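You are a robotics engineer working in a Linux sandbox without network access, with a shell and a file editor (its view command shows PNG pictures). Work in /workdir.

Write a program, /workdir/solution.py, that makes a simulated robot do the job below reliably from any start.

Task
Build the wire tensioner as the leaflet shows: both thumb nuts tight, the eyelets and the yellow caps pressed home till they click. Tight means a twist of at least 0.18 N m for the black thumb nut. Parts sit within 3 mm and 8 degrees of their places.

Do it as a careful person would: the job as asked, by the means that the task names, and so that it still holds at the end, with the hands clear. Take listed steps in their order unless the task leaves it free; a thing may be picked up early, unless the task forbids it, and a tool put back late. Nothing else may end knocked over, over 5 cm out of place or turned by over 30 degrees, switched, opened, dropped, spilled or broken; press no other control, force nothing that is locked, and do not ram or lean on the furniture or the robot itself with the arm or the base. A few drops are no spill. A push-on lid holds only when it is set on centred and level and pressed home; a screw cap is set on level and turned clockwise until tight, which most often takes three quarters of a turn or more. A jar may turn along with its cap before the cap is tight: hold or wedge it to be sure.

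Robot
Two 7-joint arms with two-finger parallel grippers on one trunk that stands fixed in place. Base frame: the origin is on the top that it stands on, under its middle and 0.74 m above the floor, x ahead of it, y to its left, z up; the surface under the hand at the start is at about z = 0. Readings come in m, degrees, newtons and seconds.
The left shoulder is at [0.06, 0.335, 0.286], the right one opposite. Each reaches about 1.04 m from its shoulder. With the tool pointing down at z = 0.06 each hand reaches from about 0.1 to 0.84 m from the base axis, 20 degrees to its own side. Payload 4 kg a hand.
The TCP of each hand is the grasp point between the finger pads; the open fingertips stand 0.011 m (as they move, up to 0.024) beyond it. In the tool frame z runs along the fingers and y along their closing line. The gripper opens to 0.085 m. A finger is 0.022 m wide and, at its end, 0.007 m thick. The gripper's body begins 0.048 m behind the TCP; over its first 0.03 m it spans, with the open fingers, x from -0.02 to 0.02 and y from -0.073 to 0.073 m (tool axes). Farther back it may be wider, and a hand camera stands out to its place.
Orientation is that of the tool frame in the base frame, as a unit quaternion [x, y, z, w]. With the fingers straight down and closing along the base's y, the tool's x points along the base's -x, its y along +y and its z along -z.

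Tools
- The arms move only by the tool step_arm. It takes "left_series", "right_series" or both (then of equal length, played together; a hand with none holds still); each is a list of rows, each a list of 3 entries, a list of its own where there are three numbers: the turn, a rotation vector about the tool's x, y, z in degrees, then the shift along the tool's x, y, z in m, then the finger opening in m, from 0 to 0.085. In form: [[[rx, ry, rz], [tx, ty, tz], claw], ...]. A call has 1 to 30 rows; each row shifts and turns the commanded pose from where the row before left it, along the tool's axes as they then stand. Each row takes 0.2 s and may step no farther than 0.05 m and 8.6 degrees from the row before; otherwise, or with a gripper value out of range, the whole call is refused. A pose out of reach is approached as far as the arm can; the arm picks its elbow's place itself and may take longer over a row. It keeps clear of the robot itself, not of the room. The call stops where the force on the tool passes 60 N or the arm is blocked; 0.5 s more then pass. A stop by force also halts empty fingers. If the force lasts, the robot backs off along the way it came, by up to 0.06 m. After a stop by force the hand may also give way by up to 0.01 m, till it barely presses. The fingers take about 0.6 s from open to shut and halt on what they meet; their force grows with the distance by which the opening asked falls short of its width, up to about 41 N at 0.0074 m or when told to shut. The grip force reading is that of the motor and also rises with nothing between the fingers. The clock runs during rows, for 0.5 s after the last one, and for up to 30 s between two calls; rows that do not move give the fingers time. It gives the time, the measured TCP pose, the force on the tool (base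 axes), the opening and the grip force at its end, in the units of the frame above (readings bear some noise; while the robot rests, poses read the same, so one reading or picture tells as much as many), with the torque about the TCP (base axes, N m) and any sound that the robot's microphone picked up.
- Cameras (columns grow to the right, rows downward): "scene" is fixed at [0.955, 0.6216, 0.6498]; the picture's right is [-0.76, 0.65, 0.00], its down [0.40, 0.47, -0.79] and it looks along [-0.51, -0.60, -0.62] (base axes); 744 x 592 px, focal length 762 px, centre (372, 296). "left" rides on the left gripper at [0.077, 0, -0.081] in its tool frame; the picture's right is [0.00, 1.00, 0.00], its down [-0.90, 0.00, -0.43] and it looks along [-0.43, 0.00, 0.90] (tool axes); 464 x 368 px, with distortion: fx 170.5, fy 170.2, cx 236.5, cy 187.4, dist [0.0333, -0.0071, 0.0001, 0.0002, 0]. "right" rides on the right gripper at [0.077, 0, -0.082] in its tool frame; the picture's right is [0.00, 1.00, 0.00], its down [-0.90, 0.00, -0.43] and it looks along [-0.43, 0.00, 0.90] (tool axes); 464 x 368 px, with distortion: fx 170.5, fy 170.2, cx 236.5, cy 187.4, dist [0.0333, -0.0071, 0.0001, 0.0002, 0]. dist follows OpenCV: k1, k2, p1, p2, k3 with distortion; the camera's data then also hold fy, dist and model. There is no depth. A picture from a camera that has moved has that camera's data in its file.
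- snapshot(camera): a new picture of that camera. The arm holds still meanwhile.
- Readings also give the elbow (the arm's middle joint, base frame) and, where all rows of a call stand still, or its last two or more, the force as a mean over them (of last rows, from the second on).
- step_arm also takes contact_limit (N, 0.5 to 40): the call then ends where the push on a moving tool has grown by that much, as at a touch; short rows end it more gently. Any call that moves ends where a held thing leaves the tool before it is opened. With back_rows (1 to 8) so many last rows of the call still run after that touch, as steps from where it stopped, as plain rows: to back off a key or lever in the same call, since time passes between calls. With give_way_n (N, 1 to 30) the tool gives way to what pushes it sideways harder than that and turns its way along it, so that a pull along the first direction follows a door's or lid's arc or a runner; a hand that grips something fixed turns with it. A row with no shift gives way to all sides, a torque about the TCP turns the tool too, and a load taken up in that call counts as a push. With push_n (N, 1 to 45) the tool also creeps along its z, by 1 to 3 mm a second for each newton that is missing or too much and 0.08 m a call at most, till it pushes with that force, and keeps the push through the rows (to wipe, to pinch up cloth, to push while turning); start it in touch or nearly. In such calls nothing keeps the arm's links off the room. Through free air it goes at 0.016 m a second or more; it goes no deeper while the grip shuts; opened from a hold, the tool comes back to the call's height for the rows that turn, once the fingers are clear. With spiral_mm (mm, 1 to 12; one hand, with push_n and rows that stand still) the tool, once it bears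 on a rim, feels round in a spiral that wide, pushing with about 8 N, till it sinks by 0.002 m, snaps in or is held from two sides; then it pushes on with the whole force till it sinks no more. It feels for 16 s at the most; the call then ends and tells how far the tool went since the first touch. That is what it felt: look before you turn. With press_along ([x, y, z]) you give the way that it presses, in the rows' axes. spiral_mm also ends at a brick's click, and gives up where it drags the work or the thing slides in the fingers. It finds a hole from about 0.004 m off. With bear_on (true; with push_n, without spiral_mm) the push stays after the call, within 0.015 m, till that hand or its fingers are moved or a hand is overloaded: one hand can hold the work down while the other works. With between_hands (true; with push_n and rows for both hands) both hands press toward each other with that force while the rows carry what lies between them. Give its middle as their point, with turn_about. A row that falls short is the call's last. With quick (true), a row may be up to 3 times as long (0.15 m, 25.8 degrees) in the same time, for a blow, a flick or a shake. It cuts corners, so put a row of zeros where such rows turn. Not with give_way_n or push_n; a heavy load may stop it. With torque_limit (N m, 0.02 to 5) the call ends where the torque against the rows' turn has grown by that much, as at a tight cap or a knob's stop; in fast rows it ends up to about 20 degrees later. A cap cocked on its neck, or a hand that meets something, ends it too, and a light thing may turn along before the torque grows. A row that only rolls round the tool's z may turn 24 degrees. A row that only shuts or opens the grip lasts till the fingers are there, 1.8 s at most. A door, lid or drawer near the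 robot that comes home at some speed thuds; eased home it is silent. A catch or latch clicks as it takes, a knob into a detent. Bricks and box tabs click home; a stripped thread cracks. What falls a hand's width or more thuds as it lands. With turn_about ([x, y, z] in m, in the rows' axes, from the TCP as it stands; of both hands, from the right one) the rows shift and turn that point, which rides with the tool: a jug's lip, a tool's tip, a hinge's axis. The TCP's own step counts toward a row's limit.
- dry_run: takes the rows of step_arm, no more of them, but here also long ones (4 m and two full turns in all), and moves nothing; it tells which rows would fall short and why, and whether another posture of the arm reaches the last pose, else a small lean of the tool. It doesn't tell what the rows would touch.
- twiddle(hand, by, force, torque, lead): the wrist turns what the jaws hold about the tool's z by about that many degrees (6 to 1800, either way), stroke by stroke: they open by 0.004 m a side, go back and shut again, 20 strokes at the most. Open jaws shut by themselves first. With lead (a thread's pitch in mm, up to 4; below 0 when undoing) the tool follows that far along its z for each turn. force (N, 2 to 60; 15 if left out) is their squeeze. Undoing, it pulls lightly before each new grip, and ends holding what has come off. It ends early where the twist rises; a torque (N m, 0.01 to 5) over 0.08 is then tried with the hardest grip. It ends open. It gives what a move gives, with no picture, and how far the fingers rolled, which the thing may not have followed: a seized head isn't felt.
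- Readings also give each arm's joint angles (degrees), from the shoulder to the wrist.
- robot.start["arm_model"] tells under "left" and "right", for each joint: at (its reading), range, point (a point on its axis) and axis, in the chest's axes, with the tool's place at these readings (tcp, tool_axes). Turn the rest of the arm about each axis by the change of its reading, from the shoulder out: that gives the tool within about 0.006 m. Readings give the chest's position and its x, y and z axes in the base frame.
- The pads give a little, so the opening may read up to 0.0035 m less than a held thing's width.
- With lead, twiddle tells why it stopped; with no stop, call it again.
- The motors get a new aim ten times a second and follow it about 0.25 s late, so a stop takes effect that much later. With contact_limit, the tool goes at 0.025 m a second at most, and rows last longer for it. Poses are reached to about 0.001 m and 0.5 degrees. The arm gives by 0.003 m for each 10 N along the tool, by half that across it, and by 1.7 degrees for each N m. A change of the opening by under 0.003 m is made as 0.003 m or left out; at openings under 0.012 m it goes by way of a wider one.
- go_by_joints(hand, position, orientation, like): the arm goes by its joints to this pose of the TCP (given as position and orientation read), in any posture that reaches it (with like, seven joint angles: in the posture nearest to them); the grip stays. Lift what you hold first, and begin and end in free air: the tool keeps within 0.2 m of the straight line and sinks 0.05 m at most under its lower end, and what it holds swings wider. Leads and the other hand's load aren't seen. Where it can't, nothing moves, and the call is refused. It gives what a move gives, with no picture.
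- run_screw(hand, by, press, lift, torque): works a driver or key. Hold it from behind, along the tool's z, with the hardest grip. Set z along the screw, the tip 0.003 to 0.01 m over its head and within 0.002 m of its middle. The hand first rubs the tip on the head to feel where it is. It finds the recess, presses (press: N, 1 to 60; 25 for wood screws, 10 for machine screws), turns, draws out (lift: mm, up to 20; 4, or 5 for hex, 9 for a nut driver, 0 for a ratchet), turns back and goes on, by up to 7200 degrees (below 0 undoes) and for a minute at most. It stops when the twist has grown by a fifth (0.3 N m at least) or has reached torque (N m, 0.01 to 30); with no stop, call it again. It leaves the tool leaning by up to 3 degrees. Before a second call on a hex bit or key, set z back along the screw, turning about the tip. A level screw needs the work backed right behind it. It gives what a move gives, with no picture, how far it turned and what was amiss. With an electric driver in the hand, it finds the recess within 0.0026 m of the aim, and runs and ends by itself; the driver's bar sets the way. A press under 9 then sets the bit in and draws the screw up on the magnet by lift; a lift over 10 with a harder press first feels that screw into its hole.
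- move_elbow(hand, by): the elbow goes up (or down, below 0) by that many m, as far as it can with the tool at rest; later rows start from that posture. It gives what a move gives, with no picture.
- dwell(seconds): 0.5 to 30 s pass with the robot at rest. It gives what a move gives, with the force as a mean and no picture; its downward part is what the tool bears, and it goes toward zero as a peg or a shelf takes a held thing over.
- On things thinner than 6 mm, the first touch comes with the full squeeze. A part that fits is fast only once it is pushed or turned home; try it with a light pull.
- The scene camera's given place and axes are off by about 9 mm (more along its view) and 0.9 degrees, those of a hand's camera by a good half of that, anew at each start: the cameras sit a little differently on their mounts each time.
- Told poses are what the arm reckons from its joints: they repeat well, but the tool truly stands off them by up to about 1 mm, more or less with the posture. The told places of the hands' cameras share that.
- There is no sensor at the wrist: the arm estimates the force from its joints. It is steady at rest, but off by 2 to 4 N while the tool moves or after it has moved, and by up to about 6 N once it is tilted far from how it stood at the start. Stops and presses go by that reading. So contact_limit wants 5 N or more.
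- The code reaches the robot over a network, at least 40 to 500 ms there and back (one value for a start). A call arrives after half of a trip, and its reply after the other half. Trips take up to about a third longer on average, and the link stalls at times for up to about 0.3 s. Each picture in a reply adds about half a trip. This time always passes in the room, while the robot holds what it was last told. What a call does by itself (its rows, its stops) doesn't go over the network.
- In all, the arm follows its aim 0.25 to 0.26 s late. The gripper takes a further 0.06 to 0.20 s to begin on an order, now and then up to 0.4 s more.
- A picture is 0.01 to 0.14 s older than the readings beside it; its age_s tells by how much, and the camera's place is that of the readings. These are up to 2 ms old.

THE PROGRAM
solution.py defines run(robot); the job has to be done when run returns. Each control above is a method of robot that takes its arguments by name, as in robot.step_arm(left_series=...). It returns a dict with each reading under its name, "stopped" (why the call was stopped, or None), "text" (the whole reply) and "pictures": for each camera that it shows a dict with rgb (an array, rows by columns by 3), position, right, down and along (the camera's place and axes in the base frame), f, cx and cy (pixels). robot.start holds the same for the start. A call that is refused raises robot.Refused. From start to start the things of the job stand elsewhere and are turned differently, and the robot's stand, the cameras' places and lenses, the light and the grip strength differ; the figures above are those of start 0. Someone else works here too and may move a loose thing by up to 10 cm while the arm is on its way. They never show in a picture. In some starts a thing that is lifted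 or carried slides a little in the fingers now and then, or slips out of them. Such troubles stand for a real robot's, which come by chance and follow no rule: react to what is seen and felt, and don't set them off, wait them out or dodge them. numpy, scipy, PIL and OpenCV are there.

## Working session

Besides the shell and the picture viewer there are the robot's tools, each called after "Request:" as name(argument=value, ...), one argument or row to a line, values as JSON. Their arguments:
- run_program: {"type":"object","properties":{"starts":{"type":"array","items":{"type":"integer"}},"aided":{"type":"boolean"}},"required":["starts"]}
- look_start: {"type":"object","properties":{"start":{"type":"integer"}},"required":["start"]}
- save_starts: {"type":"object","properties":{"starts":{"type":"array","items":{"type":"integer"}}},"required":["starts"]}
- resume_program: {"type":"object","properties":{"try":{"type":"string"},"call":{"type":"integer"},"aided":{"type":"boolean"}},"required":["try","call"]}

Start 0 reads:
time: 0.0
left_position: [0.4308, 0.163, 0.2892]
left_orientation: [0.0, 1.0, 0.0, 0.001]
left_ft_force: [0.0, 0.0, 0.0]
left_wrist_torque: [0.0, 0.0, 0.0]
left_opening: 0.0853
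left_grasp_force: 0.1
left_joint angles: [0.3, 17.4, -31.8, 92.0, 9.5, 73.1, 146.4]
left_elbow: [0.1831, 0.336, 0.6879]
right_position: [0.421, -0.1845, 0.2654]
right_orientation: [0.0, 1.0, 0.0, 0.0]
right_ft_force: [0.0, 0.0, 0.0]
right_wrist_torque: [0.0, 0.0, 0.0]
right_opening: 0.0853
right_grasp_force: 0.0
right_joint angles: [-12.9, 19.3, -46.3, 97.7, 14.8, 69.3, 142.9]
right_elbow: [0.19, -0.367, 0.6839]
chest position: [0.0, -0.0001, 0.2857]
chest axes: [[1.0, 0.0, 0.0], [0.0, 1.0, 0.0], [0.0, 0.0, 1.0]]
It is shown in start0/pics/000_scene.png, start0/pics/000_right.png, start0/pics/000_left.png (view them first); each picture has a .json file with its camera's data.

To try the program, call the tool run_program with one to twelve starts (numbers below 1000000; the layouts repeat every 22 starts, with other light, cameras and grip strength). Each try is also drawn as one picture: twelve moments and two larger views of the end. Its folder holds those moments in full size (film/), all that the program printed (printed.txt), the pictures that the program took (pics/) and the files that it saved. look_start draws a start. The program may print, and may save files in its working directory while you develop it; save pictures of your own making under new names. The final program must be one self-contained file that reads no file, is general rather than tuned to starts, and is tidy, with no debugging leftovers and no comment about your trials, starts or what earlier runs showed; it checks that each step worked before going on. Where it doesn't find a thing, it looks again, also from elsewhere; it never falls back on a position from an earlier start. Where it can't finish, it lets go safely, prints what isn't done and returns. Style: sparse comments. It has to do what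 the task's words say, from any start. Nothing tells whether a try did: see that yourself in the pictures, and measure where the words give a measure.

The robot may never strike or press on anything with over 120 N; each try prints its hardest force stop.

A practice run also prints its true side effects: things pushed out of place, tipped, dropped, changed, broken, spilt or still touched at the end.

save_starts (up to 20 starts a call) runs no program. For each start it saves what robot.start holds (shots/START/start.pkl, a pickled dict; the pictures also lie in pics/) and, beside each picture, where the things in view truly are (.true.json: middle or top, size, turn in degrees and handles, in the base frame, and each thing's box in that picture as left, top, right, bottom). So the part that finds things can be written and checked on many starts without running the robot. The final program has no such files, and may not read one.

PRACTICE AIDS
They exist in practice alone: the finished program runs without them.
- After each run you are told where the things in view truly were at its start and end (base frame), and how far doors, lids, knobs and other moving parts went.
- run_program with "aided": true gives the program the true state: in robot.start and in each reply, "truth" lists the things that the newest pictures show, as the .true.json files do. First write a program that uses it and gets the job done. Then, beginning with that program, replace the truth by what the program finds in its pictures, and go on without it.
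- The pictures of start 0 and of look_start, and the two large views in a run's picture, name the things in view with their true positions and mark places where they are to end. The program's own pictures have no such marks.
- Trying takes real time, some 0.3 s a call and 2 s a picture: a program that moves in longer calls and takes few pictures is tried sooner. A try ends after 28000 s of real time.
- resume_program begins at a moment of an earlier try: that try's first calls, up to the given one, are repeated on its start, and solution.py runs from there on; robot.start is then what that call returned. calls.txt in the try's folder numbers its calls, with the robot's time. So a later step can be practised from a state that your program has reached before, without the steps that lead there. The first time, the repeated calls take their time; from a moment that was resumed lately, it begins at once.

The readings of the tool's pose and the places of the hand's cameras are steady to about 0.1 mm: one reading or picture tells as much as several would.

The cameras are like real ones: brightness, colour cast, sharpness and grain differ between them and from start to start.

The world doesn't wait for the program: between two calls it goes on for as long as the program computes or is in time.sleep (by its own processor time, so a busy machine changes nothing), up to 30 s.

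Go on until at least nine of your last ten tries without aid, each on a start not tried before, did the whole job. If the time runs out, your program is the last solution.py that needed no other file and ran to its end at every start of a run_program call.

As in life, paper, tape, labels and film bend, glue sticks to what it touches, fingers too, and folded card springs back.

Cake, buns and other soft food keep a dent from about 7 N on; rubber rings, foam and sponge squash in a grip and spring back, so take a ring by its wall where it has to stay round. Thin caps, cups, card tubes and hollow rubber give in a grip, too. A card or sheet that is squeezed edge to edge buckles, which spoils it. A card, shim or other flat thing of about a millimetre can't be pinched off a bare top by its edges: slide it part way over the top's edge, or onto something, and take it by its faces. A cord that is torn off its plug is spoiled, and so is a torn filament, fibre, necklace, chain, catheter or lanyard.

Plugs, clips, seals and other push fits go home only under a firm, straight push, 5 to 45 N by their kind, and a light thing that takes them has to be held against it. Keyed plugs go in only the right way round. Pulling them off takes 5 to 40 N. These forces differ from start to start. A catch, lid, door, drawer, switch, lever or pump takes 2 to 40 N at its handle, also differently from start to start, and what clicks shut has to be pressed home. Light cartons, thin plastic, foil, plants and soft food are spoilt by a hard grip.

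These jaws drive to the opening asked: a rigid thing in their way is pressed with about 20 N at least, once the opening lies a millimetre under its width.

```bash
cd /workdir; ls -laR . | head -50; for f in start0/pics/*.json; do echo $f; cat $f; echo; done; nproc; free -g; python3 -V
```

```text
.:
total 16
drwxr-xr-x  4 agent agent 4096 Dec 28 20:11 .
drwxr-xr-x 22 root  root  4096 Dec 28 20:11 ..
drwxr-xr-x  2 agent agent 4096 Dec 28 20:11 pics
drwxr-xr-x  3 agent agent 4096 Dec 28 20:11 start0

./pics:
total 8
drwxr-xr-x 2 agent agent 4096 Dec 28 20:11 .
drwxr-xr-x 4 agent agent 4096 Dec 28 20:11 ..

./start0:
total 12
drwxr-xr-x 3 agent agent 4096 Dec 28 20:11 .
drwxr-xr-x 4 agent agent 4096 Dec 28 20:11 ..
drwxr-xr-x 2 agent agent 4096 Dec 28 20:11 pics

./start0/pics:
total 1148
drwxr-xr-x 2 agent agent   4096 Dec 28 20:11 .
drwxr-xr-x 3 agent agent   4096 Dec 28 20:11 ..
-rw-r--r-- 1 agent agent    273 Jan  1  1970 000_left.json
-rw-r--r-- 1 agent agent 260257 Jan  1  1970 000_left.png
-rw-r--r-- 1 agent agent    275 Jan  1  1970 000_right.json
-rw-r--r-- 1 agent agent 227511 Jan  1  1970 000_right.png
-rw-r--r-- 1 agent agent    194 Jan  1  1970 000_scene.json
-rw-r--r-- 1 agent agent 663300 Jan  1  1970 000_scene.png
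start0/pics/000_left.json
{"position": [0.353, 0.1632, 0.3708], "right": [0.0002, 1.0, -0.0007], "down": [0.9016, 0.0001, 0.4326], "along": [0.4326, -0.0007, -0.9016], "f": 170.5, "cx": 236.5, "cy": 187.4, "fy": 170.2, "dist": [0.0333, -0.0071, 0.0001, 0.0002, 0], "model": "radial", "age_s": 0.031}
start0/pics/000_right.json
{"position": [0.3444, -0.1843, 0.3471], "right": [0.0007, 1.0, 0.0002], "down": [0.9025, -0.0008, 0.4307], "along": [0.4307, -0.0002, -0.9025], "f": 170.5, "cx": 236.5, "cy": 187.4, "fy": 170.2, "dist": [0.0333, -0.0071, 0.0001, 0.0002, 0], "model": "radial", "age_s": 0.018}
start0/pics/000_scene.json
{"position": [0.955, 0.6216, 0.6498], "right": [-0.7606, 0.6492, 0.0], "down": [0.4, 0.4686, -0.7877], "along": [-0.5114, -0.5991, -0.6161], "f": 762.4, "cx": 372.0, "cy": 296.0, "age_s": 0.093}
2
               total        used        free      shared  buff/cache   available
Mem:               3           0           3           0           0           3
Swap:              0           0           0
Python 3.13.15
```

View /workdir/start0/pics/000_scene.png

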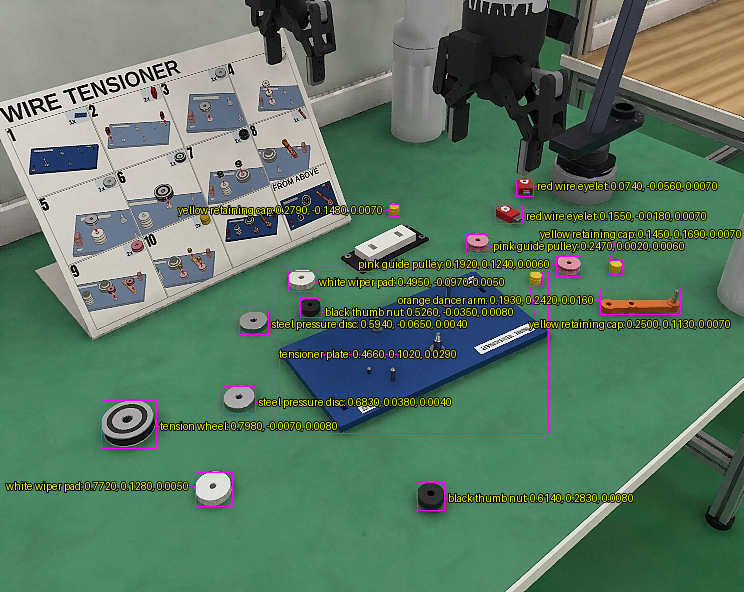

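View /workdir/start0/pics/000_right.png

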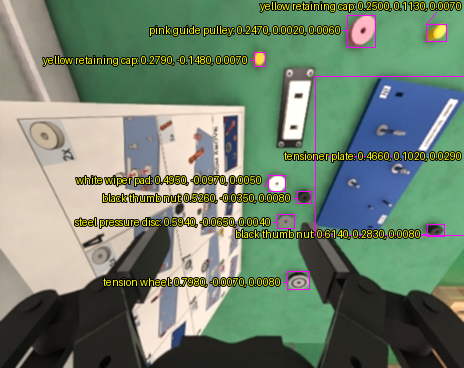

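View /workdir/start0/pics/000_left.png

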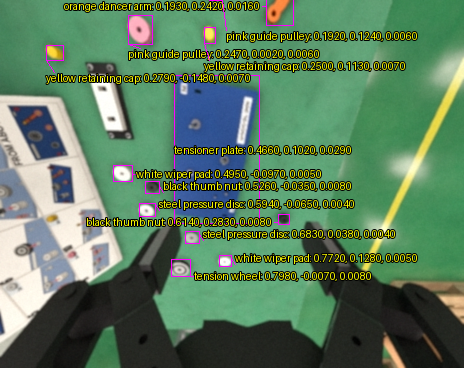

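Request:
save_starts(
  starts=[0,1,2,3,4,5,6,7,8,9,10,11,12,13,14,15,16,17,18,19],
)

```text
shots/0: start.pkl, pics/000_scene.true.json, pics/000_right.true.json, pics/000_left.true.json
shots/1: start.pkl, pics/000_scene.true.json, pics/000_right.true.json, pics/000_left.true.json
shots/2: start.pkl, pics/000_scene.true.json, pics/000_right.true.json, pics/000_left.true.json
shots/3: start.pkl, pics/000_scene.true.json, pics/000_right.true.json, pics/000_left.true.json
shots/4: start.pkl, pics/000_scene.true.json, pics/000_right.true.json, pics/000_left.true.json
shots/5: start.pkl, pics/000_scene.true.json, pics/000_right.true.json, pics/000_left.true.json
shots/6: start.pkl, pics/000_scene.true.json, pics/000_right.true.json, pics/000_left.true.json
shots/7: start.pkl, pics/000_scene.true.json, pics/000_right.true.json, pics/000_left.true.json
shots/8: start.pkl, pics/000_scene.true.json, pics/000_right.true.json, pics/000_left.true.json
shots/9: start.pkl, pics/000_scene.true.json, pics/000_right.true.json, pics/000_left.true.json
shots/10: start.pkl, pics/000_scene.true.json, pics/000_right.true.json, pics/000_left.true.json
shots/11: start.pkl, pics/000_scene.true.json, pics/000_right.true.json, pics/000_left.true.json
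shots/12: start.pkl, pics/000_scene.true.json, pics/000_right.true.json, pics/000_left.true.json
shots/13: start.pkl, pics/000_scene.true.json, pics/000_right.true.json, pics/000_left.true.json
shots/14: start.pkl, pics/000_scene.true.json, pics/000_right.true.json, pics/000_left.true.json
shots/15: start.pkl, pics/000_scene.true.json, pics/000_right.true.json, pics/000_left.true.json
shots/16: start.pkl, pics/000_scene.true.json, pics/000_right.true.json, pics/000_left.true.json
shots/17: start.pkl, pics/000_scene.true.json, pics/000_right.true.json, pics/000_left.true.json
shots/18: start.pkl, pics/000_scene.true.json, pics/000_right.true.json, pics/000_left.true.json
shots/19: start.pkl, pics/000_scene.true.json, pics/000_right.true.json, pics/000_left.true.json
```

Request:
save_starts(
  starts=[20,21,22,23,24,25,26,27,28,29,30,31,32,33,34,35,36,37,38,39],
)

```text
shots/20: start.pkl, pics/000_scene.true.json, pics/000_right.true.json, pics/000_left.true.json
shots/21: start.pkl, pics/000_scene.true.json, pics/000_right.true.json, pics/000_left.true.json
shots/22: start.pkl, pics/000_scene.true.json, pics/000_right.true.json, pics/000_left.true.json
shots/23: start.pkl, pics/000_scene.true.json, pics/000_right.true.json, pics/000_left.true.json
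shots/24: start.pkl, pics/000_scene.true.json, pics/000_right.true.json, pics/000_left.true.json
shots/25: start.pkl, pics/000_scene.true.json, pics/000_right.true.json, pics/000_left.true.json
shots/26: start.pkl, pics/000_scene.true.json, pics/000_right.true.json, pics/000_left.true.json
shots/27: start.pkl, pics/000_scene.true.json, pics/000_right.true.json, pics/000_left.true.json
shots/28: start.pkl, pics/000_scene.true.json, pics/000_right.true.json, pics/000_left.true.json
shots/29: start.pkl, pics/000_scene.true.json, pics/000_right.true.json, pics/000_left.true.json
shots/30: start.pkl, pics/000_scene.true.json, pics/000_right.true.json, pics/000_left.true.json
shots/31: start.pkl, pics/000_scene.true.json, pics/000_right.true.json, pics/000_left.true.json
shots/32: start.pkl, pics/000_scene.true.json, pics/000_right.true.json, pics/000_left.true.json
shots/33: start.pkl, pics/000_scene.true.json, pics/000_right.true.json, pics/000_left.true.json
shots/34: start.pkl, pics/000_scene.true.json, pics/000_right.true.json, pics/000_left.true.json
shots/35: start.pkl, pics/000_scene.true.json, pics/000_right.true.json, pics/000_left.true.json
shots/36: start.pkl, pics/000_scene.true.json, pics/000_right.true.json, pics/000_left.true.json
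shots/37: start.pkl, pics/000_scene.true.json, pics/000_right.true.json, pics/000_left.true.json
shots/38: start.pkl, pics/000_scene.true.json, pics/000_right.true.json, pics/000_left.true.json
shots/39: start.pkl, pics/000_scene.true.json, pics/000_right.true.json, pics/000_left.true.json
```

```bash
cd /workdir; ls -R shots/0; cat shots/0/pics/000_scene.true.json; echo; python3 -c "
import pickle
s=pickle.load(open('shots/0/start.pkl','rb'))
for k,v in s.items():
    if k=='pictures':
        for c,p in v.items(): print(c,{a:(b if a!='rgb' else b.shape) for a,b in p.items()})
    else: print(k,':',v)
"; pip list 2>/dev/null
```

```text
shots/0:
pics
start.pkl

shots/0/pics:
000_left.json
000_left.png
000_left.true.json
000_right.json
000_right.png
000_right.true.json
000_scene.json
000_scene.png
000_scene.true.json
{"time_s": 0.0, "things": [{"name": "tensioner plate", "centre": [0.466, 0.102, 0.029], "size": [0.3, 0.15, 0.058], "yaw": -9.0, "tilt": 0, "foot_top_z": [0.0, 0.059], "box": [279, 271, 548, 433]}, {"name": "steel pressure disc", "centre": [0.683, 0.038, 0.004], "size": [0.036, 0.036, 0.008], "yaw": 153.0, "tilt": 0, "foot_top_z": [0.0, 0.008], "box": [223, 386, 255, 413]}, {"name": "white wiper pad", "centre": [0.495, -0.097, 0.005], "size": [0.036, 0.036, 0.01], "yaw": -147.0, "tilt": 0, "foot_top_z": [0.0, 0.01], "box": [288, 269, 315, 291]}, {"name": "white wiper pad", "centre": [0.772, 0.128, 0.005], "size": [0.036, 0.036, 0.01], "yaw": 168.0, "tilt": 0, "foot_top_z": [0.0, 0.01], "box": [195, 472, 232, 506]}, {"name": "steel pressure disc", "centre": [0.594, -0.065, 0.004], "size": [0.036, 0.036, 0.008], "yaw": 114.0, "tilt": 0, "foot_top_z": [0.0, 0.008], "box": [239, 311, 268, 334]}, {"name": "tension wheel", "centre": [0.798, -0.007, 0.008], "size":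 [0.056, 0.056, 0.016], "yaw": -75.0, "tilt": 0, "foot_top_z": [0.0, 0.016], "box": [101, 400, 156, 448]}, {"name": "orange dancer arm", "centre": [0.193, 0.242, 0.016], "size": [0.103, 0.02, 0.032], "yaw": 140.0, "tilt": 0, "foot_top_z": [0.0, 0.032], "box": [600, 289, 680, 314]}, {"name": "pink guide pulley", "centre": [0.247, 0.002, 0.006], "size": [0.032, 0.032, 0.012], "yaw": -42.0, "tilt": 0, "foot_top_z": [0.0, 0.012], "box": [466, 234, 489, 253]}, {"name": "pink guide pulley", "centre": [0.192, 0.124, 0.006], "size": [0.032, 0.032, 0.012], "yaw": 137.0, "tilt": 0, "foot_top_z": [0.0, 0.012], "box": [556, 256, 581, 276]}, {"name": "black thumb nut", "centre": [0.614, 0.283, 0.008], "size": [0.026, 0.026, 0.016], "yaw": -116.0, "tilt": 0, "foot_top_z": [0.0, 0.016], "box": [417, 482, 444, 510]}, {"name": "black thumb nut", "centre": [0.526, -0.035, 0.008], "size": [0.026, 0.026, 0.016], "yaw": -145.0, "tilt": 0, "foot_top_z": [0.0, 0.016], "box": [300, 298, 321, 317]}, {"name": "yellow retaining cap", "centre": [0.145, 0.169, 0.007], "size": [0.016, 0.016, 0.014], "yaw": -5.0, "tilt": 0, "foot_top_z": [0.0, 0.014], "box": [609, 260, 622, 274]}, {"name": "yellow retaining cap", "centre": [0.25, 0.113, 0.007], "size": [0.016, 0.016, 0.014], "yaw": 28.0, "tilt": 0, "foot_top_z": [0.0, 0.014], "box": [529, 271, 542, 285]}, {"name": "yellow retaining cap", "centre": [0.279, -0.148, 0.007], "size": [0.016, 0.016, 0.014], "yaw": -19.0, "tilt": 0, "foot_top_z": [0.0, 0.014], "box": [389, 204, 399, 216]}, {"name": "red wire eyelet", "centre": [0.074, -0.056, 0.007], "size": [0.013, 0.022, 0.04], "yaw": 48.0, "tilt": 90, "foot_top_z": [0.0, 0.013], "box": [516, 179, 533, 196]}, {"name": "red wire eyelet", "centre": [0.155, -0.018, 0.007], "size": [0.013, 0.022, 0.04], "yaw":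 91.0, "tilt": 90, "foot_top_z": [0.0, 0.013], "box": [495, 205, 522, 223]}]}
stopped : None
text : time: 0.0
left_position: [0.4308, 0.163, 0.2892]
left_orientation: [0.0, 1.0, 0.0, 0.001]
left_ft_force: [0.0, 0.0, 0.0]
left_wrist_torque: [0.0, 0.0, 0.0]
left_opening: 0.0853
left_grasp_force: 0.1
left_joint angles: [0.3, 17.4, -31.8, 92.0, 9.5, 73.1, 146.4]
left_elbow: [0.1831, 0.336, 0.6879]
right_position: [0.421, -0.1845, 0.2654]
right_orientation: [0.0, 1.0, 0.0, 0.0]
right_ft_force: [0.0, 0.0, 0.0]
right_wrist_torque: [0.0, 0.0, 0.0]
right_opening: 0.0853
right_grasp_force: 0.0
right_joint angles: [-12.9, 19.3, -46.3, 97.7, 14.8, 69.3, 142.9]
right_elbow: [0.19, -0.367, 0.6839]
chest position: [0.0, -0.0001, 0.2857]
chest axes: [[1.0, 0.0, 0.0], [0.0, 1.0, 0.0], [0.0, 0.0, 1.0]]
time : 0.0
left_position : [0.4308, 0.163, 0.2892]
left_orientation : [0.0, 1.0, 0.0, 0.001]
left_ft_force : [0.0, 0.0, 0.0]
left_wrist_torque : [0.0, 0.0, 0.0]
left_opening : 0.0853
left_grasp_force : 0.1
left_joint angles : [0.3, 17.4, -31.8, 92.0, 9.5, 73.1, 146.4]
left_elbow : [0.1831, 0.336, 0.6879]
right_position : [0.421, -0.1845, 0.2654]
right_orientation : [0.0, 1.0, 0.0, 0.0]
right_ft_force : [0.0, 0.0, 0.0]
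right_wrist_torque : [0.0, 0.0, 0.0]
right_opening : 0.0853
right_grasp_force : 0.0
right_joint angles : [-12.9, 19.3, -46.3, 97.7, 14.8, 69.3, 142.9]
right_elbow : [0.19, -0.367, 0.6839]
chest position : [0.0, -0.0001, 0.2857]
chest axes : [[1.0, 0.0, 0.0], [0.0, 1.0, 0.0], [0.0, 0.0, 1.0]]
scene {'position': array([0.955 , 0.6216, 0.6498]), 'right': array([-0.7606,  0.6492,  0.    ]), 'down': array([ 0.4   ,  0.4686, -0.7877]), 'along': array([-0.5114, -0.5991, -0.6161]), 'f': 762.4, 'cx': 372.0, 'cy': 296.0, 'age_s': 0.093, 'rgb': (592, 744, 3)}
right {'position': array([ 0.3444, -0.1843,  0.3471]), 'right': array([7.e-04, 1.e+00, 2.e-04]), 'down': array([ 9.025e-01, -8.000e-04,  4.307e-01]), 'along': array([ 4.307e-01, -2.000e-04, -9.025e-01]), 'f': 170.5, 'cx': 236.5, 'cy': 187.4, 'fy': 170.2, 'dist': array([ 0.0333, -0.0071,  0.0001,  0.0002,  0.    ]), 'model': 'radial', 'age_s': 0.018, 'rgb': (368, 464, 3)}
left {'position': array([0.353 , 0.1632, 0.3708]), 'right': array([ 2.e-04,  1.e+00, -7.e-04]), 'down': array([9.016e-01, 1.000e-04, 4.326e-01]), 'along': array([ 4.326e-01, -7.000e-04, -9.016e-01]), 'f': 170.5, 'cx': 236.5, 'cy': 187.4, 'fy': 170.2, 'dist': array([ 0.0333, -0.0071,  0.0001,  0.0002,  0.    ]), 'model': 'radial', 'age_s': 0.031, 'rgb': (368, 464, 3)}
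arm_model : {'left': {'at': [0.31, 17.44, -31.76, 92.01, 9.53, 73.12, 146.37], 'range': [[-175.0, 175.0], [-126.0, 126.0], [-175.0, 175.0], [2.0, 145.0], [-175.0, 175.0], [-117.0, 117.0], [-175.0, 175.0]], 'point': [[0.06, 0.33, -0.1283], [0.06, 0.3354, 0.0], [0.1231, 0.3414, 0.2007], [0.183, 0.3357, 0.4024], [0.3459, 0.2197, 0.3434], [0.4303, 0.1634, 0.3129], [0.4306, 0.1632, 0.1454]], 'axis': [[0.0, 0.0, -1.0], [0.0054, 1.0, 0.0], [0.2998, -0.0016, 0.954], [0.5067, 0.8476, -0.1578], [0.7973, -0.5303, -0.2882], [0.554, 0.8325, 0.0007], [0.0023, -0.0007, -1.0]], 'slides': [False, False, False, False, False, False, False], 'tcp': [0.4309, 0.1631, 0.0034], 'tool_axes': [[-1.0, 0.0002, -0.0023], [0.0002, 1.0, -0.0007], [0.0023, -0.0007, -1.0]]}, 'right': {'at': [-12.91, 19.34, -46.33, 97.68, 14.84, 69.33, 142.87], 'range': [[-175.0, 175.0], [-126.0, 126.0], [-175.0, 175.0], [2.0, 145.0], [-175.0, 175.0], [-117.0, 117.0], [-175.0, 175.0]], 'point': [[0.06, -0.33, -0.1283], [0.0588, -0.3352, 0.0], [0.1253, -0.357, 0.1985], [0.1899, -0.3673, 0.3986], [0.3422, -0.2444, 0.3266], [0.4212, -0.1845, 0.2892], [0.4211, -0.1844, 0.1218]], 'axis': [[0.0, 0.0, 1.0], [0.2234, 0.9747, 0.0], [-0.3227, 0.074, -0.9436], [-0.511, 0.8255, 0.2395], [-0.7464, -0.5644, 0.3527], [-0.6031, 0.7976, -0.0001], [-0.0002, -0.0001, 1.0]], 'slides': [False, False, False, False, False, False, False], 'tcp': [0.4211, -0.1843, -0.0203], 'tool_axes': [[-1.0, 0.0006, -0.0002], [0.0006, 1.0, 0.0001], [0.0002, 0.0001, -1.0]]}}
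```

```bash
cd /workdir; mkdir -p v; python3 -c "
from PIL import Image
for g in range(4):
    W=Image.new('RGB',(744*3,592*2))
    for i in range(6):
        W.paste(Image.open(f'shots/{g*6+i}/pics/000_scene.png'),((i%3)*744,(i//3)*592))
    W.save(f'v/sheet{g}.png')
"
```

```text
(no output)
```

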